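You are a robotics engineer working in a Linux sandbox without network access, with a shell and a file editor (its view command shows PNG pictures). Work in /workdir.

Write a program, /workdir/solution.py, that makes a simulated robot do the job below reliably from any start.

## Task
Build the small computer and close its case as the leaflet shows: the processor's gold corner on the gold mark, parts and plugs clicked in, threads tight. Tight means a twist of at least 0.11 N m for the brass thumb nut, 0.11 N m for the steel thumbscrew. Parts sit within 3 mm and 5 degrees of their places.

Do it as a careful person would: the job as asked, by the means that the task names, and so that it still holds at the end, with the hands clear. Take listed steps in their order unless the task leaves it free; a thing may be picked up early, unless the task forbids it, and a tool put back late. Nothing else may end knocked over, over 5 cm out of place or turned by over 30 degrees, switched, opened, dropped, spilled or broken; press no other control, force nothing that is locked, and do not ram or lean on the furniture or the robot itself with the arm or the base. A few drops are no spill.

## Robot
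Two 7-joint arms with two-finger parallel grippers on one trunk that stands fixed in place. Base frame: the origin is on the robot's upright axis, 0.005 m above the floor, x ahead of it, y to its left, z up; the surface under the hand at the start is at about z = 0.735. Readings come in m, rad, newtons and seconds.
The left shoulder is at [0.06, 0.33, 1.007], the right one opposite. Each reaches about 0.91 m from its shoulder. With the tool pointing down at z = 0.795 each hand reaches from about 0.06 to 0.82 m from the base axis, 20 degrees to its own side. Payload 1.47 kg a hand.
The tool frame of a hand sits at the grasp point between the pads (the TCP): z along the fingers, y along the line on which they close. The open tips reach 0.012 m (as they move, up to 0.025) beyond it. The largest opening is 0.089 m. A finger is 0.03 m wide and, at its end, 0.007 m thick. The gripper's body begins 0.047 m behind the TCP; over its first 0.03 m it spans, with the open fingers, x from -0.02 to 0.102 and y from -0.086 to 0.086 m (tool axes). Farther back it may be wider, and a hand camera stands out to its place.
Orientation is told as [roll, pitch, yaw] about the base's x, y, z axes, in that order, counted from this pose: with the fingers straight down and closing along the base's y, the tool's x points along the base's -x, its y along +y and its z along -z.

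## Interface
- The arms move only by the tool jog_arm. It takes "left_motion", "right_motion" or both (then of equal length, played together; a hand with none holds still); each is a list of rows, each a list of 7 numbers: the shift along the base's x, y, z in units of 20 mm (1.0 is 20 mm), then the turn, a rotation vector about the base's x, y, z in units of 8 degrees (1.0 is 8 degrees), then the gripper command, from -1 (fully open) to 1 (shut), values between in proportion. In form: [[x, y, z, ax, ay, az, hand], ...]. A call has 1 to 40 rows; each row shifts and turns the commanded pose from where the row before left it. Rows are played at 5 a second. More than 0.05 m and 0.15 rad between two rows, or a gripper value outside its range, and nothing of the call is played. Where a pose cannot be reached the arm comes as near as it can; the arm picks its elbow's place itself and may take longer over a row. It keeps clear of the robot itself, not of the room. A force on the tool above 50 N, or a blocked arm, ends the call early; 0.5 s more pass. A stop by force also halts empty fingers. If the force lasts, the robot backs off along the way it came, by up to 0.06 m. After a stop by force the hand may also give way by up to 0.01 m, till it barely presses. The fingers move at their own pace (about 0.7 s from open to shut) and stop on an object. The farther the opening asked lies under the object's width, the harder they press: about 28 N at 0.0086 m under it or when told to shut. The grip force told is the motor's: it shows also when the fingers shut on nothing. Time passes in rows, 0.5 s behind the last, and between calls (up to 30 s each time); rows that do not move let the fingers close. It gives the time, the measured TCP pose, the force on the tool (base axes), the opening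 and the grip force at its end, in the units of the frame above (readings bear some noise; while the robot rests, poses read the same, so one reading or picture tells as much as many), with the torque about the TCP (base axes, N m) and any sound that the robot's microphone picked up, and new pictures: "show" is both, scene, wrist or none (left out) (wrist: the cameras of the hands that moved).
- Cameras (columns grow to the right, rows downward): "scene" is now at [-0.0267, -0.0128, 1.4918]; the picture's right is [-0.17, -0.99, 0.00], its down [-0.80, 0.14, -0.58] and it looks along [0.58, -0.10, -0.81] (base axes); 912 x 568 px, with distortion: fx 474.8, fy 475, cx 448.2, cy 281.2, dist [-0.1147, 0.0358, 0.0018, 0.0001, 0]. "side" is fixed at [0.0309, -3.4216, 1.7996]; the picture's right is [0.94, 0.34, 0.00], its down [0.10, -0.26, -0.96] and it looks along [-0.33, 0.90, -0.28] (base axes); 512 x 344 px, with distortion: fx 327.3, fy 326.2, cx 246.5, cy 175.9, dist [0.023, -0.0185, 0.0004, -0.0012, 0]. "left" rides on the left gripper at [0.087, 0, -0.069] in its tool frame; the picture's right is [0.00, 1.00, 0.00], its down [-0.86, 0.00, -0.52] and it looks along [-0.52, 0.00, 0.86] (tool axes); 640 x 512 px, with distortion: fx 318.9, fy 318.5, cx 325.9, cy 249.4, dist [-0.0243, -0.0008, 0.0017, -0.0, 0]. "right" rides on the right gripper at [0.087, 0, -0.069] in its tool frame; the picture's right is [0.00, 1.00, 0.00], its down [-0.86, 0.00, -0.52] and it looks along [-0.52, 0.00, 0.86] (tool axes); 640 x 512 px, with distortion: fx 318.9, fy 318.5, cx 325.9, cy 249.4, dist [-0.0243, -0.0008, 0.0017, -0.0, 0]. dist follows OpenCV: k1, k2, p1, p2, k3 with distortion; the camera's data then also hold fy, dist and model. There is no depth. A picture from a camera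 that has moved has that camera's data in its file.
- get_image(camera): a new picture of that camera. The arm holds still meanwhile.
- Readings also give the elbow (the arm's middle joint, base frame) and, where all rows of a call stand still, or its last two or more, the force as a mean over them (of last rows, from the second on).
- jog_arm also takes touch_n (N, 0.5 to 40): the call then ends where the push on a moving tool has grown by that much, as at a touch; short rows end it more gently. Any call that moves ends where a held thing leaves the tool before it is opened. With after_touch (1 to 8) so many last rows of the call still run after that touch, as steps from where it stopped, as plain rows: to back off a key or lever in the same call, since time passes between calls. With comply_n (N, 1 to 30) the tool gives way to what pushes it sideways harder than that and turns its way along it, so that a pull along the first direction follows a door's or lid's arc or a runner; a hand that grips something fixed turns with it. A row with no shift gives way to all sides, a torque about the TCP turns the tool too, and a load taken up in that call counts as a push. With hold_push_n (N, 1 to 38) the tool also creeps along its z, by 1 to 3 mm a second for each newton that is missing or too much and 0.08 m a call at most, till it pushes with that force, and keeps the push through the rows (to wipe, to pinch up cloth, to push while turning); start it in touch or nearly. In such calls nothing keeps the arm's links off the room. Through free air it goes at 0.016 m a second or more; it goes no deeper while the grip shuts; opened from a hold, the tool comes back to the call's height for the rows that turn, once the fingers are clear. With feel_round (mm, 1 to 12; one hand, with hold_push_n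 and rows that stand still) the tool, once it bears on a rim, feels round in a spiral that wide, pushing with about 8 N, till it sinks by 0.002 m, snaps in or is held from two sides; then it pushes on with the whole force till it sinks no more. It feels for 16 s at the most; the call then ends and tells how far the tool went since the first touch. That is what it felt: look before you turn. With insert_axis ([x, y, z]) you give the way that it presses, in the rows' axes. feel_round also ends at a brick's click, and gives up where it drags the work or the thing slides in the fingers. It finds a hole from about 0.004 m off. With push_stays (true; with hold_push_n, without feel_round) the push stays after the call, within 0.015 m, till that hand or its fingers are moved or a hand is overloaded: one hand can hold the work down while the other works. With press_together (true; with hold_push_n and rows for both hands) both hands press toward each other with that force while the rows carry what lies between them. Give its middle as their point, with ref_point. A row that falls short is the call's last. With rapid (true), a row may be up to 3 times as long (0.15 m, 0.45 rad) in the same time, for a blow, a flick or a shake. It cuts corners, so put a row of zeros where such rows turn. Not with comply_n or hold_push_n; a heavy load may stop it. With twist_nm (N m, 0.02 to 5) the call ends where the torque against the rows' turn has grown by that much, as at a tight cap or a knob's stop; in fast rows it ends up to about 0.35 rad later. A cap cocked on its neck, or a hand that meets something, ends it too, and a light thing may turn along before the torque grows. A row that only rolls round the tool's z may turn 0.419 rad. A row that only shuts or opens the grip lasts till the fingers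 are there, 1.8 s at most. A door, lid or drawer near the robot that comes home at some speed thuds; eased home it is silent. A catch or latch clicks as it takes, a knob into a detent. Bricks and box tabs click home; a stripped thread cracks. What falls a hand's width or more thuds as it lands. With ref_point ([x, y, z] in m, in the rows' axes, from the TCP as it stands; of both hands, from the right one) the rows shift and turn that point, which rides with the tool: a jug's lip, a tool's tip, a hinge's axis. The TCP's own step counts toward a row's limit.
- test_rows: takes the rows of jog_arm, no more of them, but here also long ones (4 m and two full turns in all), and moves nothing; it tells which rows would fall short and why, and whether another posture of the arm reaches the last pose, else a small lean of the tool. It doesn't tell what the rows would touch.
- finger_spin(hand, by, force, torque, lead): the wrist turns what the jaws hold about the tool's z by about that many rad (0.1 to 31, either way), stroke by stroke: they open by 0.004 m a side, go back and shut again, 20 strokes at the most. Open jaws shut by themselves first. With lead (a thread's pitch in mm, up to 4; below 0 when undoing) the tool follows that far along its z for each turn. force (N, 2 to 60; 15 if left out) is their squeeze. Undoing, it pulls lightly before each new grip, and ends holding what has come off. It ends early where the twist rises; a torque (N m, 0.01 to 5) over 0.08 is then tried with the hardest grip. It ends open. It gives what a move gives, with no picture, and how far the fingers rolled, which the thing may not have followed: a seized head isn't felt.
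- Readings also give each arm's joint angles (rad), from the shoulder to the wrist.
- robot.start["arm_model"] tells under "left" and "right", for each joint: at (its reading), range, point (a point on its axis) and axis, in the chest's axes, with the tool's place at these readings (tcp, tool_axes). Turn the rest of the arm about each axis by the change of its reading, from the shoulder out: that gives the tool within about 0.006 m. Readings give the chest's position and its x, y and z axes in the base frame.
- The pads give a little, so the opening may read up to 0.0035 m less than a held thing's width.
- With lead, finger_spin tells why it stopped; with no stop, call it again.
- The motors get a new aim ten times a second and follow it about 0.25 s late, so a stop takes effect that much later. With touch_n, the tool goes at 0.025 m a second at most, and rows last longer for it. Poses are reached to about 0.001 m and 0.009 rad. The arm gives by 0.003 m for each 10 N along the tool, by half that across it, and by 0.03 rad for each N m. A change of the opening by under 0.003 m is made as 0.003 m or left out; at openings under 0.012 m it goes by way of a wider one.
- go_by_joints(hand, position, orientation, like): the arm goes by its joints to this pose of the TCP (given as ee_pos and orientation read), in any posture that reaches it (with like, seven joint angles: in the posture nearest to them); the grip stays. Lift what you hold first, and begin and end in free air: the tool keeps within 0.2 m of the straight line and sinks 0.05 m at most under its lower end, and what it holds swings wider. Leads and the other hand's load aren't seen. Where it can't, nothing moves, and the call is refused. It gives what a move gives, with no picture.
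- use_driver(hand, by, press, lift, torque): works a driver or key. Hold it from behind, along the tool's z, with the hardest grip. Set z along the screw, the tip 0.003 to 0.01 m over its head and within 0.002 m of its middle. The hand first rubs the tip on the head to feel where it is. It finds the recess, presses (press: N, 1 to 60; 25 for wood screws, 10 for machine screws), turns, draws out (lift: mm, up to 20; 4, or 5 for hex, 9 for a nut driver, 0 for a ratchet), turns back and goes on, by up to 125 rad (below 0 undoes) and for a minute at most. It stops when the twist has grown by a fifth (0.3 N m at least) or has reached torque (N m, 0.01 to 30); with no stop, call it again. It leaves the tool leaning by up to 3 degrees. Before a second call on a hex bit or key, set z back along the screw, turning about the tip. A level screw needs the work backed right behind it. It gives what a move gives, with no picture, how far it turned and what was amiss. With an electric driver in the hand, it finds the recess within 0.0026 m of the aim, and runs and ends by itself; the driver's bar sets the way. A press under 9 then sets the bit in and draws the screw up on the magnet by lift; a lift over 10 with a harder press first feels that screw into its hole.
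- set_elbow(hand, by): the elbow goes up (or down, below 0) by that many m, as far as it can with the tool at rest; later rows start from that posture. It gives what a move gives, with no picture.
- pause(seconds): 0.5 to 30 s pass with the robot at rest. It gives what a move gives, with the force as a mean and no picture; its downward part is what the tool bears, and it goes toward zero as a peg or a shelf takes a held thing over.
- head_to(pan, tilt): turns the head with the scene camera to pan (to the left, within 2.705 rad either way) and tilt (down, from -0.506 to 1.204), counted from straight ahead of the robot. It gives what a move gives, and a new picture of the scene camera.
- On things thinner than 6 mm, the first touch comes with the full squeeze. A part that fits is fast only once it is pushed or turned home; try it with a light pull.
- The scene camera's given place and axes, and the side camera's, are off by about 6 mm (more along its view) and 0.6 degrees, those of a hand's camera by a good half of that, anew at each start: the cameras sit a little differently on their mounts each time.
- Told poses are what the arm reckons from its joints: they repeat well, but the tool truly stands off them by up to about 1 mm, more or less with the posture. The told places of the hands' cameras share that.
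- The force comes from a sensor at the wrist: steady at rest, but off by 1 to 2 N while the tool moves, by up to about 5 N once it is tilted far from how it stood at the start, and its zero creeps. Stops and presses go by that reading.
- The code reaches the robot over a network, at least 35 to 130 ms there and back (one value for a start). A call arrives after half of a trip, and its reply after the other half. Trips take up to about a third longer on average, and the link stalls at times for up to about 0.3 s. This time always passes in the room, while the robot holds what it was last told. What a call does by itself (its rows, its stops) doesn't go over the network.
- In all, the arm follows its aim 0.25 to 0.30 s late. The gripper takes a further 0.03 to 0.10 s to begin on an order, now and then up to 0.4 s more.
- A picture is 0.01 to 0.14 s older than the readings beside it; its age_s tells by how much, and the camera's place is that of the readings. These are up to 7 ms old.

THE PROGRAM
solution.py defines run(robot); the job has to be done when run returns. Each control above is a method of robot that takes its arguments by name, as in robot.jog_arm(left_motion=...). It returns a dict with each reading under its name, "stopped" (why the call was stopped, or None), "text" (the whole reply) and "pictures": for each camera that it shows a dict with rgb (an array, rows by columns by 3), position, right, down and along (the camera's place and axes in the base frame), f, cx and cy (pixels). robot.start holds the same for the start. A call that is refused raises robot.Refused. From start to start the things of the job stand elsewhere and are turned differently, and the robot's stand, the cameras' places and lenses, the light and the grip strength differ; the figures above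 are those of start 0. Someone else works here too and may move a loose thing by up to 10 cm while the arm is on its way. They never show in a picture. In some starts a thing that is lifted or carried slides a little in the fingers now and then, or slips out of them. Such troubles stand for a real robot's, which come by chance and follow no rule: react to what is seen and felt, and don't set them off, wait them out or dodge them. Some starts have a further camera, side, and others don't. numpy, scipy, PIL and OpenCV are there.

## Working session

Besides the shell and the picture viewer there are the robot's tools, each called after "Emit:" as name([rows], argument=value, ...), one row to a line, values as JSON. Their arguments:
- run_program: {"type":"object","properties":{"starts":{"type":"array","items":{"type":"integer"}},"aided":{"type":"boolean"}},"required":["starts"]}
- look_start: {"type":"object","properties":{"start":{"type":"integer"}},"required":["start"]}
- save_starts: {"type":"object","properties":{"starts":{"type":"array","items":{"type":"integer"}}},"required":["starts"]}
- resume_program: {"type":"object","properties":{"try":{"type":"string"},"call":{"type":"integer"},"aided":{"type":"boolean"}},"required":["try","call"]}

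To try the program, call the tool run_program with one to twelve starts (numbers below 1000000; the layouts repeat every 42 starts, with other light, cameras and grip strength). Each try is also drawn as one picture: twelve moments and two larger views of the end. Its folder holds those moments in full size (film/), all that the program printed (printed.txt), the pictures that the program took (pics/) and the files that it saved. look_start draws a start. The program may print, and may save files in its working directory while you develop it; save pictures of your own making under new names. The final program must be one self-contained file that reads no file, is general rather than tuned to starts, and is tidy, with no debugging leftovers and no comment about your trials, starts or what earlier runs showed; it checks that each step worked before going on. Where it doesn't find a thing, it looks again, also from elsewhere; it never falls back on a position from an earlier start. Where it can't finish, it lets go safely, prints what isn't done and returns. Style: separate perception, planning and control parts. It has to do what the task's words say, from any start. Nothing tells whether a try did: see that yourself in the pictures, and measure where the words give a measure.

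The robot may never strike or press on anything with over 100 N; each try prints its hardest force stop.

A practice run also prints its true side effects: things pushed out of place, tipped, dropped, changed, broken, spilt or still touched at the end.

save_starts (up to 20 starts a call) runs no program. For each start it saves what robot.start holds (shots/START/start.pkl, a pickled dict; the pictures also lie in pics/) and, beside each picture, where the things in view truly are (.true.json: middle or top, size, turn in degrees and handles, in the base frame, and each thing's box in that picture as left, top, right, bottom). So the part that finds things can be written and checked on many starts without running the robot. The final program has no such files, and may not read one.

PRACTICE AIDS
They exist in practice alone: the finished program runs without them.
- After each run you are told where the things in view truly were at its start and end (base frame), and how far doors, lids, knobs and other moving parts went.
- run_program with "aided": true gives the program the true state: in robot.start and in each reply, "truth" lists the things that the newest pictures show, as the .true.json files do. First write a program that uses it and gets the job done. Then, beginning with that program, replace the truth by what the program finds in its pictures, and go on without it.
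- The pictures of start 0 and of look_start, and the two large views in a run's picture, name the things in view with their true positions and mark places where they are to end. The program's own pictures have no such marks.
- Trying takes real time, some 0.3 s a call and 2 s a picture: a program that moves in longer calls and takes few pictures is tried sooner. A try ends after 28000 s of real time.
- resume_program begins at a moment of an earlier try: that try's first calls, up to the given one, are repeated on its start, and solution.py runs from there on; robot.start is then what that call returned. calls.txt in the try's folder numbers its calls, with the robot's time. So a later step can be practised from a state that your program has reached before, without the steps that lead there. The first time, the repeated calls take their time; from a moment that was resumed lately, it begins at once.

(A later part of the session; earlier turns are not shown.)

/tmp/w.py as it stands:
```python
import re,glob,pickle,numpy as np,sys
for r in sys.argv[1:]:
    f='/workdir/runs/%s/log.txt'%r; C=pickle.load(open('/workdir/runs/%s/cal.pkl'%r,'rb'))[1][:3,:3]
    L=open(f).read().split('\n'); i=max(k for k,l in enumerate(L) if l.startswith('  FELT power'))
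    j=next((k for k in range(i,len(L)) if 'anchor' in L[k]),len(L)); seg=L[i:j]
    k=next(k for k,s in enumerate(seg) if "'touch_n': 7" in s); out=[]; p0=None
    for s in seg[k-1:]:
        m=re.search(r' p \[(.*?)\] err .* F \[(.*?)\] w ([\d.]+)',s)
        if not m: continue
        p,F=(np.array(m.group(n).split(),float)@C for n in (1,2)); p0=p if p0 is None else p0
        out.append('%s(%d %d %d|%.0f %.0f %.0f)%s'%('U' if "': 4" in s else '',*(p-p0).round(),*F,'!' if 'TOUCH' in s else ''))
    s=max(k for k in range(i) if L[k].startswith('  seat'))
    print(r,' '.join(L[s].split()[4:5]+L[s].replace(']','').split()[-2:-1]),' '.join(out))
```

```bash
cd /workdir && sed -n 1,86p src/c2_parts.py; sed -n 170,196p src/c2_parts.py; grep -n "POWER_PLUG\|DATA_PLUG" -A3 src/c1_shapes.py
```

```text
@dataclass(eq=False)
class Grip:
    """A pose of the tool in a part's frame, the width between the pads, and the side that the tool slants in from."""
    T: np.ndarray
    width: float
    cost: float = 0.0
    slant: tuple = (0, 0, 0)

    def backed(self, distance):
        return shift(*distance * unit(self.slant - self.T[:3, 2])) @ self.T


@dataclass(eq=False)
class Thing:
    name: str
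    shape: Shape
    tilts: tuple = ((0, 0),)     # for each face that it can lie on: the degrees by which it is tipped about x, then y
    twins: tuple = (np.eye(4),)  # the turns that leave it looking the same
    T: np.ndarray = None

    def __post_init__(self):
        self.bounds = self.shape.bounds()
        hard = HOOD_BULK if self.shape is HOOD else self.shape[self.shape.hard]
        self.bulk = hard if len(hard) < 5 else self.bounds
        self.middle, self.size = self.bounds.centre[0], self.bounds.radius[0]
        self.rests = [self.tipped(*tilt) for tilt in self.tilts]
        self.misses = []  # the poses at which the fingers did not get hold of it

    @property
    def placed(self):
        return self.shape.at(self.T)

    @property
    def centre(self):
        return apply(self.T, self.middle)

    def tipped(self, about_x, about_y):
        """The pose in which it touches a level, with its middle over the origin."""
        T = turn(Y * about_y * DEG) @ turn(X * about_x * DEG) @ shift(*-self.middle)
        return shift(z=-self.shape.at(T).corners()[:, 2].min()) @ T

    def slant(self, T, poses):
        """By how much a pose is tipped against the nearest of some others."""
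        return np.arccos(min(1, np.max(np.array(poses)[:, 2, :3] @ np.array(self.twins)[:, :3, :3] @ T[2, :3])))

    def leanings(self):
        """A spread of the poses that it can take only by leaning on something."""
        poses = list(self.rests)
        for T in itertools.starmap(self.tipped, itertools.product(range(0, 180, 10), range(0, 360, 10))):
            if self.slant(T, poses) > 26 * DEG:
                poses.append(T)
        return poses[len(self.rests):]


@dataclass(eq=False)
class Part(Thing):
    seat: np.ndarray = None      # where it belongs, in the case's frame
    depth: float = 0.0           # how far above its seat it meets the rim
    standoff: float = 0.0        # how far in front of its seat it is brought down, to keep off the rear wall
    drop: float = 0.0            # how far above its seat the fingers may have to let it go
    rest: float = 0.0            # how far above its seat it rests until it is clicked in or screwed down
    most: float = 42             # the hardest push that is tried for its click, in newtons
    threaded: bool = False       # whether it is screwed down
    grips: tuple = ()            # grips that can seat it
    spare_grips: tuple = ()      # grips that can only lift it
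    presses: tuple = ()          # ways of setting the finger tips on its top
    home: tuple = None           # the name of the thing that holds it, and its pose there
    origin: tuple = None         # the home that it was taken from, and may have slipped back into
    berth: np.ndarray = None     # for a plug on its lead: where it can lie, in the case's frame
    meeting: np.ndarray = None   # for a plug: where it changes hands, in the case's frame
    detour: tuple = None         # for a plug: by how many mm its way bends, to clear the case and keep the lead slack
    astray: bool = False         # whether it has left the place where it was last seen
    evidence: tuple = 0          # how much speaks for each of the ways round that only its markings tell apart
    engaged: bool = False        # whether it was found to be on its thread already
    attempts: int = 0
    seated: bool = False

    @property
    def has_lead(self):
        return self.meeting is not None

    @property
    def clicks(self):
        return self.rest > 0 and not self.threaded


                spare_grips=[Grip(way @ grip.T, grip.width)
                             for way in FAN_TURNS for grip in pinch((-2, 0, 24), -X, Y, 60)],
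                presses=pinch((-4, 0, 60), -Z, Y, 0) + pinch((-3, 0, 61), -bearing(180, 10), X, 0))


def plug(name, shape, socket, berth, meeting, detour, **ways_to_hold):
    """A plug that lies on the power supply; the places are in mm."""
    berth = shift_mm(*berth) @ turn(X * -90 * DEG)
    return Part(name, shape, ON_SIDES, home=("case", berth), berth=berth,
                meeting=shift_mm(*meeting) @ turn(X * -55 * DEG), detour=detour,
                seat=shift_mm(*socket, 17.3), depth=9.4 * MM, rest=3.7 * MM, **ways_to_hold)


def data_plug():
    return plug("data plug", DATA_PLUG, (-60, -50), (6.5, -159, 49.3), (-54, -115, 67), (12, 0, 1),
                grips=top_pinch((-10, 0, 19), Y, 8.3, -0.7 * X),
                spare_grips=pinch((0, 2.2, 0), Y, X, 15.7) + pinch((0, -0.8, 2), Y, X, 15.7, 4))


def power_plug():
    deep, shallow = (top_pinch((-4, 0, z), Y, 10.6, -0.7 * X) for z in (14.5, 17))
    return plug("power plug", POWER_PLUG, (22.2, -48.6), (57, -159, 50.7), (20, -115, 62), (2, 0, 7),
                grips=deep[:2] + shallow[2:],
                spare_grips=(pinch((31, 3.3, 14.6), Y, Z, 29.3)
                             + pinch((33, 1.8, 14.6), unit(Y + 0.14 * X), Z, 29.3, 2.5)))


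115:POWER_PLUG = Shape.of(box(50, 9.2, (0, 7.2), BLACK), box(52, 10.6, (7.2, 29.3), DARK), rod(0, 0, (29.3, 37), 6.8, DARK))
116:DATA_PLUG = Shape.of(box(14, 4.9, (0, 7.2), BLACK), box(15.7, 7.6, (7.2, 29.3), RED), rod(0, 0, (29.3, 34.5), 6, RED))
```

```bash
cd /workdir && for r in $(ls runs | grep -E '^03[1356]_' ); do python3 /tmp/w.py $r 2>/dev/null | cut -c1-330; done
```

```text
031_start100 16.8 21.6 (0 0 0|0 -0 -1) (-20 0 3|0 -1 -0) U(-20 -1 94|-0 0 -0)
031_start101 16.8 21.8 (0 0 0|-1 -0 -1) (-20 1 3|-0 0 -1) U(-20 0 93|-1 -0 -1)
031_start102 16.8 -0.2 (0 0 0|1 -2 -1) (-20 0 4|0 0 -1) U(-20 0 93|-0 -1 -0)
031_start103 16.8 21.9 (0 0 0|-3 -3 -1) (-18 1 3|1 -4 -1) U(-19 1 93|-2 -0 -1)
031_start104 16.8 0. (0 0 0|-1 -2 2) (-2 1 0|1 -2 0)! U(-2 1 1|2 -3 -1)! (-2 1 1|3 -4 0) (-5 1 0|3 -3 -1)! U(-4 1 1|2 -4 -1)! (-4 1 1|3 -4 -0) (-10 1 1|-1 -1 2)! U(-9 2 91|-0 -1 1)
031_start106 16.8 0.1 (0 0 0|-0 -1 1) (-3 1 1|4 -3 -1)! U(-3 1 1|4 -3 -2)! (-3 1 1|4 -3 -2) (-7 1 0|1 -1 -0)! U(-8 1 90|0 0 0)
031_start107 16.8 -22.5 (0 0 0|1 -0 3) (-27 35 32|-0 0 1) (-47 35 35|2 -1 -0) U(-47 35 126|-0 0 0) (28 73 346|-1 0 1) (-63 399 318|-0 -0 0) (-96 -215 279|1 -0 -0) (46 -74 277|1 -0 -0) (52 80 277|1 -1 -0) (-58 192 277|1 -0 -0) (-59 -82 140|1 -0 -0) (-54 43 140|1 -0 -0) (37 -23 141|1 -0 -0) (-98 -370 319|1 -0 -0) (-63 399 318|-0 -
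031_start108 16.8 -21.7 (0 0 0|-3 1 -1) (-20 0 3|-1 1 -1) U(-19 0 93|-1 1 -1)
031_start109 16.8 -0.1 (0 0 0|-2 0 -1) (-6 -1 1|-3 1 1)! U(-6 0 40|-2 0 3)! (-4 -3 40|-3 1 2)! (-35 1 0|-0 -0 -1) U(-36 1 90|-2 1 -1)
031_start110 16.8 0.1 (0 0 0|-0 1 1) (-3 0 1|1 1 -0)! U(-3 0 1|3 1 -2)! (-3 0 1|2 0 -2) (-6 0 1|3 1 -1)! U(-6 0 2|3 1 -2)! (-6 0 2|3 1 -2) (-33 -6 5|3 5 0) U(-34 -7 95|1 3 0)
031_start111 16.8 -0. (0 0 0|-1 -1 -1) (-7 1 1|-1 -1 -1)! U(-7 2 90|-1 -0 -1)
033_start112 16.8 -0.1 (0 0 0|-2 -1 -2) (-3 0 1|2 -2 -2)! U(-3 0 1|1 -2 -3)! (-3 0 1|2 -3 -3) (-5 0 1|3 -3 -2)! U(-4 1 1|3 -3 -4)! (-5 0 1|3 -3 -3) (-9 -1 1|-1 -1 -1)! U(-10 0 91|-1 -1 -1)
033_start114 16.8 -0. (0 0 0|0 -1 -0) (-3 1 0|2 -1 -1)! U(-3 1 1|3 -2 -2)! (-3 1 1|3 -3 -2) (-6 1 0|3 -2 -1)! U(-6 1 0|3 -3 -3)! (-6 1 0|3 -3 -2) (-35 -4 3|3 1 -1) U(-36 -4 26|0 1 1)! (-37 -5 17|-1 2 2)! (-19 -3 15|-0 2 2)! U(-20 -2 101|1 1 -0)
033_start115 16.8 0. (0 0 0|0 -5 1) (-4 0 0|-1 -4 -0)! U(-4 0 1|0 -4 -2)! (-4 0 1|0 -4 -2) (-7 0 0|2 -5 -3)! U(-7 0 1|0 -4 -1)! (-7 0 1|1 -4 -1) (-34 -6 4|2 0 -0) U(-35 -7 24|0 -1 -2)! (-34 -6 3|0 0 4) (-6 -4 3|-1 -3 0)! U(-6 -3 93|-1 -2 0)
033_start126 16.8 0.1 (0 0 0|-1 -1 2) (-7 1 0|-4 0 2)! U(-5 1 14|-3 -1 4)! (-5 1 1|-2 -2 5) (-34 2 0|1 -1 1) U(-35 2 1|-1 -1 2)! (-35 2 -1|-1 -1 1) (-35 -4 1|-1 3 -0) U(-35 -5 24|-1 1 2)! (-36 -4 12|-3 2 4)! (-18 -6 11|-1 2 3)! U(-17 -6 100|-1 1 1)
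033_start127 16.8 0.1 (0 0 0|-1 -3 1) (-3 0 -1|2 -3 -1)! U(-3 0 -1|2 -3 -2)! (-3 0 -1|2 -4 -3) (-7 0 0|-2 -2 -0)! U(-7 0 92|-0 -1 -0)
033_start128 16.8 -21.9 (0 0 0|-1 -0 0) (-19 1 3|0 0 -0) U(-19 1 93|0 0 -0)
033_start129 16.8 22.1 (0 0 0|-1 -2 -0) (-19 1 2|2 -2 -1) U(-19 1 93|0 0 -1)
033_start130 16.8 -21.7 (0 0 0|0 -1 1) (-20 2 3|1 -1 1) U(-20 2 93|1 -1 1)
033_start131 16.8 -22. (0 0 0|0 1 1) (-19 1 3|1 1 1) U(-19 0 93|1 1 1)
033_start132 16.8 0.1 (0 0 0|-0 -3 2) (-2 0 1|1 -3 0)! U(-2 0 1|1 -4 -0)! (-2 0 1|3 -5 -2) (-4 1 1|3 -5 -2)! U(-4 1 1|4 -5 -2)! (-4 1 1|4 -5 -2) (-8 0 1|0 -3 -1)! U(-8 1 92|-0 -1 1)
033_start133 16.8 0. (0 0 0|-1 1 -0) (-3 0 1|1 -0 -1)! U(-4 0 1|2 -1 -2)! (-3 0 1|1 -1 -1) (-6 1 1|1 -0 -2)! U(-7 1 2|-0 -1 0)! (-7 1 1|-1 -1 2) (-34 -4 2|1 1 -1) U(-35 -5 93|0 1 -1)
035_start134 16.8 -21.7 (0 0 0|-1 0 1) (-21 1 3|1 -3 -0) U(-21 3 93|-1 0 0)
035_start135 16.8 -22. (0 0 0|-3 -2 -0) (-17 1 4|3 -6 -2) U(-18 3 93|-0 -1 -0)
035_start136 16.8 21.6 (0 0 0|-1 -2 -0) (-11 0 3|-0 -1 -0)! U(-11 0 93|-0 0 -0)
035_start137 16.8 -0.1 (0 0 0|-1 -0 0) (-20 1 2|-1 -1 -0) U(-20 1 92|-1 -1 0)
035_start138 16.8 0.1 (0 0 0|-1 -1 0) (-5 1 0|4 -3 -1)! U(-4 1 1|3 -3 -3)! (-4 1 0|3 -2 -1) (-8 1 1|-0 -1 -0)! U(-8 2 90|-1 -0 -0)
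035_start139 16.8 22. (0 0 0|-2 -1 1) (-20 1 2|2 -4 -0) U(-21 1 7|-0 -3 0)! (-20 1 1|-1 -3 2) (-31 1 3|3 -4 -0) U(-33 1 6|0 -2 -0)! (-33 1 2|0 -3 3) (-34 -5 3|2 0 1) U(-34 -5 93|-0 -0 0)
035_start140 16.8 -22. (0 0 0|-3 -2 1) (-20 1 1|0 -2 -1) U(-20 2 91|-1 0 -0)
035_start141 16.8 -0.2 (0 0 0|-1 -1 -0) (-3 1 1|2 -2 -1)! U(-3 2 0|1 -3 -1)! (-3 2 0|1 -3 -1) (-5 1 0|4 -4 -3)! U(-5 2 0|3 -4 -3)! (-5 1 0|4 -4 -2) (-10 1 1|-1 -1 -0)! U(-10 1 92|-1 -0 -0)
035_start142 16.8 -0.3 (0 0 0|-1 -0 -0) (-21 0 4|-1 0 -1) U(-20 0 94|-0 0 -0)
035_start143 16.8 22. (0 0 0|-1 -0 1) (-19 1 3|0 0 0) U(-20 0 93|0 0 0)
035_start144 16.8 -0.1 (0 0 0|0 -2 2) (-2 0 0|3 -3 1)! U(-2 0 0|3 -3 0)! (-2 0 0|2 -3 0) (-5 0 0|1 -2 -1)! U(-5 0 91|1 0 1)
036_start146 16.8 -0.1 (0 0 0|-0 -0 1) (-2 1 1|4 -2 -1)! U(-2 1 1|4 -2 -1)! (-3 1 1|4 -2 -1) (-7 1 1|1 -1 1)! U(-6 2 91|1 0 1)
036_start147 16.8 -0. (0 0 0|-1 -3 1) (-2 1 0|1 -4 -1)! U(-2 1 0|1 -4 -2)! (-2 1 0|3 -5 -2) (-3 1 1|3 -5 -2)! U(-2 1 1|1 -4 -2)! (-2 1 1|3 -4 -1) (-4 1 0|3 -5 -2)! U(-3 1 1|2 -5 -1)! (-3 1 1|3 -5 -1) (8 -1 3|-2 -1 -0) U(9 -2 6|0 -1 1)! (8 -1 -2|-1 -1 -1) (-6 0 -1|3 -2 -2)! U(-6 0 -1|2 -2 -3)! (-7 0 -1|3 -2 -3)
036_start148 16.8 -0.2 (0 0 0|0 -2 -0) (-3 1 0|4 -3 -1)! U(-4 1 1|4 -4 -2)! (-4 1 0|4 -3 -1) (-9 1 0|0 -1 -1)! U(-9 1 91|1 -0 -1)
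036_start149 16.8 21.9 (0 0 0|-1 -2 2) (-20 0 2|2 -2 1) U(-19 0 93|1 -0 1)
036_start150 16.8 -21.8 (0 0 0|-2 -1 0) (-20 1 1|2 -4 -1) U(-21 2 92|-1 -0 -0)
036_start151 16.8 0.2 (0 0 0|-0 1 0) (-7 0 1|-1 -0 1)! U(-8 2 91|-0 0 0)
036_start152 16.8 -0.7 (0 0 0|-2 -1 1) (-20 0 2|0 -1 1) U(-20 1 92|-0 -1 0)
036_start154 16.8 -0.1 (0 0 0|-2 -2 0) (-3 1 1|2 -3 -1)! U(-3 1 1|2 -3 -3)! (-3 1 1|2 -4 -2) (-7 1 1|-1 -1 -0)! U(-7 2 91|-1 -0 -0)
036_start155 16.8 -22. (0 0 0|-2 -1 -1) (-21 1 2|1 -3 -1) U(-20 1 11|-0 -1 8)! (-20 0 9|-0 -0 -1)! (-35 0 3|0 -0 -1) U(-35 0 93|0 -0 -1)
036_start156 16.8 0. (0 0 0|0 -0 0) (-5 1 1|4 -2 -1)! U(-5 1 1|3 -2 -2)! (-5 1 1|3 -1 -0) (-9 1 1|0 0 0)! U(-9 1 90|0 0 0)
036_start157 16.8 -0.3 (0 0 0|-1 -2 -0) (-3 0 1|3 -3 -3)! U(-3 0 0|2 -3 -2)! (-4 0 1|4 -4 -3) (-5 0 1|4 -4 -3)! U(-5 1 1|4 -4 -4)! (-5 0 1|4 -4 -4) (-10 -1 1|-1 -0 -1)! U(-11 -1 92|-0 -1 -1)
```

```bash
cd /workdir && ls runs/036_start147 | grep -v "^f_" | head -30; ls runs/036_start147/pics | tail -5; tail -30 runs/036_start147/log.txt | cut -c1-200; cat dev/views.py
```

```text
cal.pkl
calls.txt
film
film.png
found.pkl
known.pkl
known_start.pkl
log.txt
pics
printed.txt
solution.py
v_004_left_survey.pkl
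v_006_left_survey.pkl
v_008_left_survey.pkl
v_010_left_survey.pkl
v_012_left_survey.pkl
v_014_left_survey.pkl
v_017_left_survey.pkl
v_019_left_survey.pkl
v_021_left_survey.pkl
v_023_left_survey.pkl
v_027_right_survey.pkl
v_029_right_survey.pkl
v_031_right_survey.pkl
v_033_right_survey.pkl
v_035_right_survey.pkl
v_038_right_survey.pkl
v_040_right_survey.pkl
v_042_right_survey.pkl
v_044_right_survey.pkl
972_right.png
977_left.json
977_left.png
978_right.json
978_right.png
    pressed 22 [ 1.8 -0.8 20.7] [ 0.05 -0.26 -0.16] sank 1.0 over floor 6.4 False
      #932 t=1660.3 L jog  p [616.2 -41.8 806.2] err [0. 0. 0.] F [ 1.8 -5.8 -0.4] w 11.2  
  FELT power plug [-0.2  -0.16  4.38 -0.39 -0.03  0.2 ]
      #933 t=1661.7 L jog  p [616.2 -41.7 806.2] err [ 1.5 -0.   6.3] F [-0.4 -3.4  7.8] w 11.2  
    pressed 7 [-0.4  0.1  7. ] [ 0.07 -0.07 -0.25] sank 0.0 over floor 6.0 False
      #934 t=1663.1 L jog  p [616.2 -41.9 806.2] err [ 3.  -1.1 10.7] F [ 0.7 -3.2 11.7] w 11.2  
    pressed 12 [ 0.7  0.3 10.9] [ 0.01 -0.14 -0.07] sank -0.0 over floor 6.0 False
      #935 t=1664.5 L jog  p [616.1 -41.7 806.1] err [ 3.8 -2.4 15.8] F [-1.2 -3.1 19. ] w 11.2  
    pressed 17 [-1.2  0.4 18.2] [ 0.02 -0.04 -0.08] sank 0.1 over floor 5.9 False
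      #936 t=1665.9 L jog  p [616.1 -41.7 806. ] err [ 5.4 -3.1 19.4] F [-0.1 -3.3 21.7] w 11.2  
    pressed 22 [-0.1  0.2 20.9] [ 0.05 -0.19 -0.08] sank 0.1 over floor 5.8 False
      #937 t=1667.3 L jog  p [616.2 -42.2 802.5] err [ 7.1 -4.8 21.2] F [ 3.2 -5.8 22.2] w 11.2  {'heard': 'snap'}
    pressed 27 [ 3.2 -2.3 21.4] [ 0.02 -0.26 -0.13] sank 3.5 over floor 2.3 True
      #938 t=1669.0 L jog  p [616.2 -42.3 802.5] err [ 0.  -0.1  0. ] F [ 1.2 -4.2 -0.2] w 11.2  
      #939 t=1670.0 L jog  p [615.6 -41.5 802.3] err [-0.6  0.7 -0.2] F [-0.1 -3.3  1.2] w 17.2  
      #940 t=1671.2 L jog {'touch_n': 7} p [613.5 -41.4 802.7] err [16.8  5.1 -2.8] F [ 1.5 -3.8 -1.3] w 16.8 stopped in row 1 (left hand): TOUCH 
      #941 t=1672.3 L jog {'touch_n': 4} p [613.8 -41.2 802.8] err [  0.3   0.2 -89.9] F [ 2.2 -3.8 -2.1] w 16.8 stopped in row 3 (left hand): TOUCH 
      #942 t=1673.3 L jog {'touch_n': 7} p [613.6 -41.  802.8] err [-0.2  0.2  0.3] F [ 3.9 -4.7 -1.8] w 16.8  
      #943 t=1674.5 L jog {'touch_n': 7} p [612.5 -41.4 803. ] err [30.5  8.3 -2.5] F [ 3.7 -4.3 -2. ] w 16.8 stopped in row 1 (left hand): TOUCH 
      #944 t=1675.5 L jog {'touch_n': 4} p [613.1 -41.2 803.1] err [  0.6   0.2 -89.9] F [ 2.4 -4.  -1.9] w 16.8 stopped in row 3 (left hand): TOUCH 
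      #945 t=1676.5 L jog {'touch_n': 7} p [613.  -41.3 803.1] err [-0.1 -0.1  0.6] F [ 4.  -3.5 -1.4] w 16.8  
      #946 t=1677.8 L jog {'touch_n': 7} p [611.8 -41.7 802.8] err [28.5 13.8 -2.7] F [ 3.9 -4.2 -2.1] w 17.2 stopped in row 1 (left hand): TOUCH 
      #947 t=1678.8 L jog {'touch_n': 4} p [612.4 -41.6 803. ] err [  0.6   0.1 -89.8] F [ 3.4 -3.9 -1.5] w 16.8 stopped in row 2 (left hand): TOUCH 
      #948 t=1679.8 L jog {'touch_n': 7} p [612.4 -41.6 803.1] err [0.  0.  0.6] F [ 3.8 -3.9 -1.3] w 16.8  
      #949 t=1681.2 L jog {'touch_n': 7} p [623.7 -40.5 805.7] err [-2.3 -0.4  0.2] F [-1.4 -1.1 -0.3] w 17.2  
      #950 t=1682.3 L jog {'touch_n': 4} p [624.4 -41.5 808.5] err [ -1.6  -1.4 -87. ] F [ 0.5 -1.4  0.6] w 17.2 stopped in row 3 (left hand): TOUCH 
      #951 t=1683.5 L jog {'touch_n': 7} p [623.2 -40.7 800.4] err [-1.1  0.8 -2.1] F [-0.5 -0.7 -1.2] w 17.2  
      #952 t=1685.2 L jog {'touch_n': 7} p [609.2 -42.5 801.3] err [37.   9.3 -4.2] F [ 3.7 -1.7 -1.9] w 17.2 stopped in row 1 (left hand): TOUCH 
      #953 t=1686.3 L jog {'touch_n': 4} p [609.3 -42.6 801.3] err [  0.1  -0.1 -90. ] F [ 2.5 -1.1 -2.7] w 17.2 stopped in row 3 (left hand): TOUCH 
      #954 t=1687.3 L jog {'touch_n': 7} p [609.  -42.5 801.6] err [-0.3  0.1 -0.9] F [ 2.9 -1.5 -3.5] w 17.2  
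# views.py run n1 n2 ... [cols=] [w=]: saved views, upright
exec(open('/workdir/dev/lab.py').read())
o=dict(cols=3,w=420); o.update({a.split('=')[0]:int(a.split('=')[1]) for a in sys.argv if '=' in a}); ims=[]
for a in sys.argv[1:]:
    if 'start' in a: run=a
    elif '=' not in a:
        for f in sorted(glob.glob(f'runs/{run}/v_{int(a):03d}_*' if a.isdigit() else f'runs/{run}/v_*{a}*')):
            v=load_view(f); im=upright(v,cv2.resize(gam(v.rgb[:,:,::-1]),None,fx=o['w']/640,fy=o['w']/640,interpolation=cv2.INTER_AREA)); cv2.putText(im,v.name[:9],(3,14),0,.5,(0,255,255)); ims.append(im)
mont(ims,o['cols'],1)
```

View /workdir/runs/036_start147/film.png

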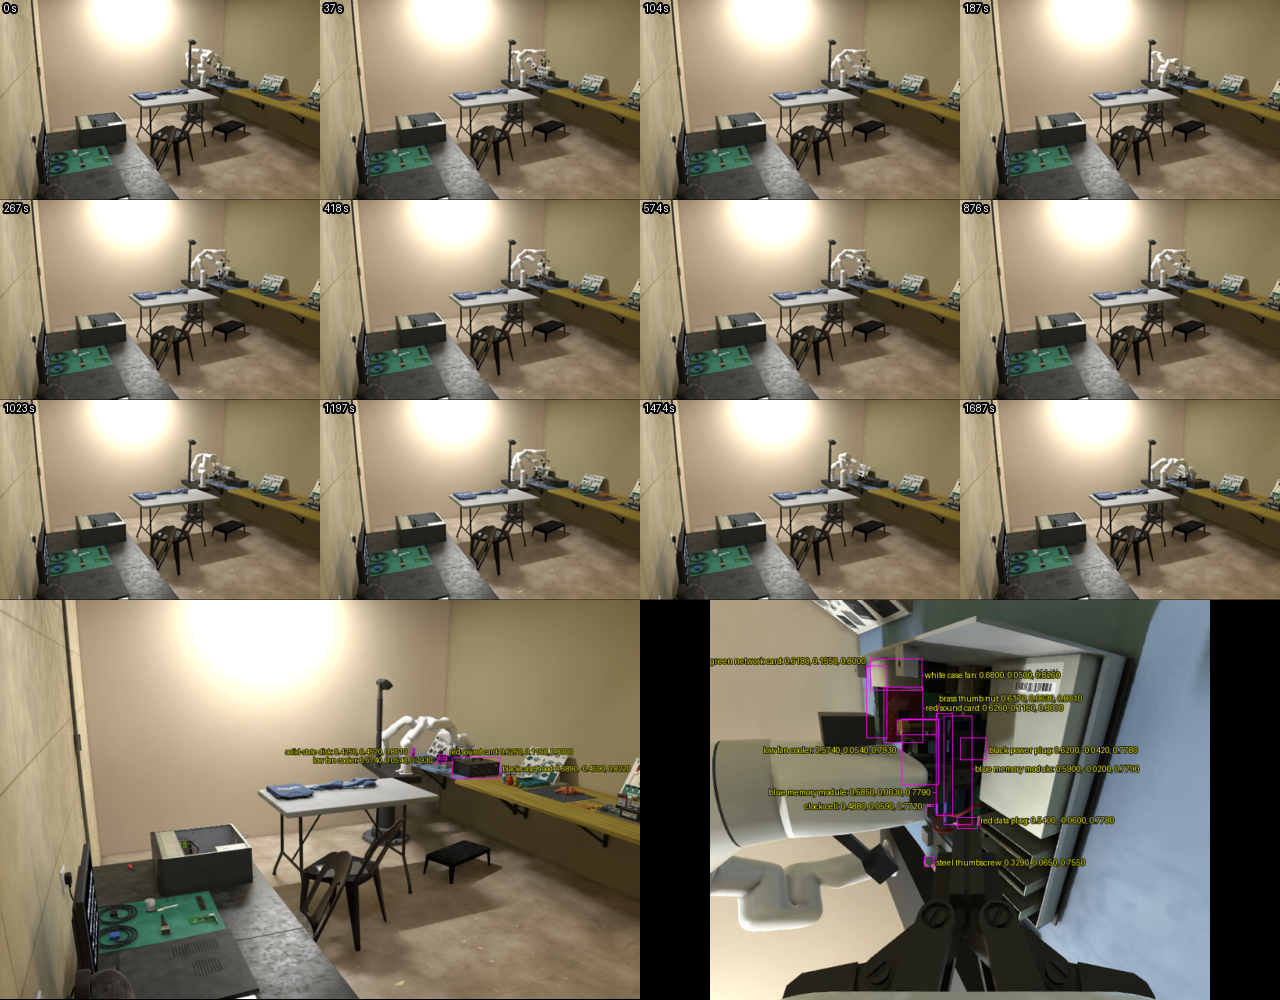

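```bash
cd /workdir && ls runs/036_start146 | grep "^v_.*power" | tr '\n' ' '; ls runs/036_start147 | grep "^v_.*power" | tr '\n' ' '; cat dev/exp.py; cat dev/full.py; cat dev/devlog.py
```

```text
v_910_right_power-plug.pkl v_912_right_power-plug.pkl v_914_right_power-plug.pkl v_916_right_power-plug.pkl v_921_right_power-plug.pkl v_926_right_power-plug.pkl v_934_left_power-plug.pkl v_935_right_power-plug.pkl v_945_left_power-plug.pkl v_946_right_power-plug.pkl v_950_left_power-plug.pkl v_951_right_power-plug.pkl v_981_left_power-plug.pkl v_982_right_power-plug.pkl v_865_right_power-plug.pkl v_877_right_power-plug.pkl v_879_right_power-plug.pkl v_881_right_power-plug.pkl v_883_right_power-plug.pkl v_887_right_power-plug.pkl v_892_right_power-plug.pkl v_900_left_power-plug.pkl v_901_right_power-plug.pkl v_912_left_power-plug.pkl v_913_right_power-plug.pkl v_918_left_power-plug.pkl v_919_right_power-plug.pkl ONLY={131:'hood left_thumbscrew&',130:'hood right_thumbscrew&',132:'data_plug power_plug',113:'processor cooler rear_thumb&',126:'processor cooler front_thumb&',128:'hood right_thumbscrew&'}; ATTEMPTS=8; SKIP=True; SEED=34
def run(robot):
    N=int(os.getcwd().split('start')[-1]); B=Builder(Tap(robot)); known='/workdir/known/%d.pkl'%N
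    if SKIP and os.path.exists(known):
        M,F=pickle.load(open(known,'rb'))
        for h in B.hands: h.mount[:]=M[h.side]
        for t,T in zip(B.scene.things,F): t.T=T
        for h in B.hands: B.park(h)
    else:
        persist(B.survey); pickle.dump(({h.side:h.mount for h in B.hands},[t.T for t in B.scene.things]),open(known,'wb'))
    pickle.dump(({h.side:h.mount for h in B.hands},B.scene.case.T),open('cal.pkl','wb')); pickle.dump([t.T for t in B.scene.things],open('found.pkl','wb'))
    pickle.dump({k:v for k,v in robot.start.items() if k!='pictures'},open(known.replace('.pkl','_start.pkl'),'wb'))
    log('survey cpu',time.process_time())
    for part in B.scene.parts:
        if spec(N,part) is None: continue
        TAG[0]=part.name.replace(' ','-'); log('PART',part.name,'cpu %.0f'%time.process_time()); before(B,part,N)
        try: persist(B.install,part)
        except Stuck as x: print('STUCK',part.name); [B.look(h) for h in B.hands]; return
        except Exception as x:
            print('FAILED',part.name,repr(x)[:80]); log('GAVE UP',traceback.format_exc())
            for h in B.hands:
                if h.part:
                    B.look(h)
                    if part.meeting is not None: return
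                    try: persist(B.set_aside,h)
                    except Failed: h.let_go(h.width+0.01); h.jog([shift(z=0.05)@h.aim]); part.T=None
    persist(B.stand_clear); log('END cpu',time.process_time())
def spec(N,part): return next((o for o in ONLY[N].split() if o.strip('!^~&').replace('_',' ') in part.name),None)
class Tap:
    def __init__(s,r): s.r=r
    def __getattr__(s,k): return getattr(s.r,k)
    def get_image(s,**k):
        d=s.r.get_image(**k)
        if d.get('truth'): pickle.dump(d['truth'],open('u_%03d.pkl'%(NCALL[0]+1),'wb'))
        return d
ARM={}; ASIDE=set(); _lift,_swing,_put=Builder.lift,Hand.swing,Builder.put_in
def armed(h): return (ARM.get(h.part) or [0])[0]
def drop(h):
    p=h.part; log('DROP',p.name,pp(h.T)); ARM[p].pop(0)
    h.set_opening(min(h.width+0.008,WIDEST)); h.jog([],rest=2); h.set_opening(0)
def lift(B,h,height):
    _lift(B,h,height); m=armed(h)
    if m<0: h.jog([shift(z=-m)@h.aim],touch_n=7) if h.part.meeting is not None else h.glide(shift(z=-m)@h.aim); drop(h)
def swing(h,*route,**k):
    m=armed(h)
    if m>0 and route:
        way=[h.joints,*route]; x=m*len(route); i=int(x); _swing(h,*way[1:i+1],way[i]+(way[i+1]-way[i])*(x-i)); drop(h)
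    _swing(h,*route,**k)
def put(B,st):
    p=st.hand.part
    if p not in ASIDE: return _put(B,st)
    B.set_aside(st.hand); B.search(p); p.seat=inverse(B.scene.case.T)@p.T; p.seated=True
Builder.lift,Hand.swing,Builder.put_in=lift,swing,put
def before(B,part,N):
    o=spec(N,part); r=np.random.default_rng([SEED,N,B.scene.parts.index(part)])
    if '~' in o: ASIDE.add(part)
    ARM[part]=[-r.uniform(0.002,0.02) if part.meeting is not None else -r.uniform(0.001,0.1) if r.random()<0.45 or part is B.scene.hood else r.uniform(0.1,0.9) for _ in range(o.count('!'))]

_line=Builder.line_up; DONE=set()
def line(B,h,place):
    N=int(os.getcwd().split('start')[-1]); p=h.part
    if '^' in (spec(N,p) or '') and p not in DONE:
        DONE.add(p); r=np.random.default_rng([SEED,N]); d=(r.choice((-4,4)),0,r.uniform(0,6)); log('FAKE SLIDE',d); h.grip=Grip(shift_mm(*d)@h.grip.T,h.grip.width); p.T=h.T@inverse(h.grip.T)
    return _line(B,h,place)
Builder.line_up=line

_open=Hand.set_opening; COUNT={}
def opening(h,o):
    _open(h,o); p=h.part; N=int(os.getcwd().split('start')[-1])
    if p and p.threaded and o>0.02 and '&' in (spec(N,p) or ''):
        COUNT[p]=COUNT.get(p,0)+1
        if COUNT[p]==1+N%3: raise Blocked('FAKE')
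Hand.set_opening=opening
def _wrap():
    N=int(os.getcwd().split('start')[-1]); sv,ins=Builder.survey,Builder.install
    def survey(B):
        sv(B); M={h.side:h.mount for h in B.hands}; F=[t.T for t in B.scene.things]
        pickle.dump((M,B.scene.case.T),open('cal.pkl','wb')); pickle.dump(F,open('found.pkl','wb'))
        pickle.dump((M,F),open('known.pkl','wb')); pickle.dump({k:v for k,v in B.hands[0].robot.start.items() if k!='pictures'},open('known_start.pkl','wb'))
    def install(B,part):
        TAG[0]=part.name.replace(' ','-'); log('PART',part.name,'cpu %.0f'%time.process_time()); return ins(B,part)
    Builder.survey,Builder.install=survey,install
_wrap()
import pickle, time, traceback, os, sys
cv2.setNumThreads(1)
LOG=open('log.txt','w')
np.set_printoptions(precision=2,suppress=True,linewidth=200,legacy='1.25')
def log(*a): print(*a,file=LOG,flush=True)
NCALL=[0]; TAG=['survey']
PLAIN=('time','stopped','text','pictures','short','truth','chest position','chest axes','head pan, tilt')
def pp(T): return np.r_[T[:3,3]*1e3,Rotation.from_matrix(T[:3,:3]).as_euler('xyz',degrees=True)].round(1)
def tw(A,B): return (twist_between(A,B)*np.repeat((1e3,1/DEG),3)).round(2)
def log_call(hand,control,aim,arguments,reply):
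    NCALL[0]+=1
    extra={k:v for k,v in reply.items() if k not in PLAIN and not k.startswith(('left_','right_','stopped','stops so')) and 'joints allow' not in k}
    opts={k:v for k,v in arguments.items() if k not in('hand','position','orientation','like','insert_axis') and 'motion' not in k}
    if 'like' in arguments and np.abs(hand.joints-arguments['like']).max()>0.12: extra['UNLIKE']=(hand.joints-arguments['like']).round(2).tolist()
    log('      #%d t=%.1f'%(NCALL[0],reply['time']),hand.side[0].upper(),control[:3],opts or '','p',(hand.T[:3,3]*1e3).round(1),'err',None if aim is None else ((hand.T-aim)[:3,3]*1e3).round(1),'F',hand.force.round(1),'w %.1f'%(hand.width*1e3),(reply['stopped'] or '').replace('the force on the tool changed by as much as was asked','TOUCH').split('; the commanded')[0],extra or '',*(['q',hand.joints] if 'like' in arguments else []))
def save_view(v,hand):
    NCALL[0]+=1; v.n=NCALL[0]
    pickle.dump(dict(touch=None,rgb=v.rgb,told=v.told,K=v.K,dist=v.dist,tool=hand.T,width=hand.width,side=hand.side,q=hand.joints,tag=TAG[0],blinds=[getattr(v.blinds,n) for n in Shape.FIELDS]),open('v_%03d_%s_%s.pkl'%(NCALL[0],hand.side,TAG[0]),'wb'))
def note_fit(scene,part,fit,views):
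    if views: pickle.dump(dict(part=part.name,guess=part.T,T=fit.T,views=[(v.n,v.T) for v in views],things=[t.T for t in scene.things]),open('f_%03d_%s%s.pkl'%(NCALL[0],TAG[0],'' if isinstance(part,Part) else '_holder'),'wb'))
def note_trace(B,part,pairs,views):
    pickle.dump(dict(part=part.name,former=B.overview.T,pairs=[(a.n,b.n) for a,b in pairs],views=[v.n for v in views],things=[(t.T,getattr(t,'home',None),getattr(t,'seated',0),t.misses) for t in B.scene.things]),open('t_%03d_%s.pkl'%(NCALL[0],TAG[0]),'wb'))
```

```bash
cd /workdir && OMP_NUM_THREADS=1 python3 dev/views.py 036_start147 913 918 919 036_start146 951 981 982 cols=3 w=640
```

```text
(no output)
```

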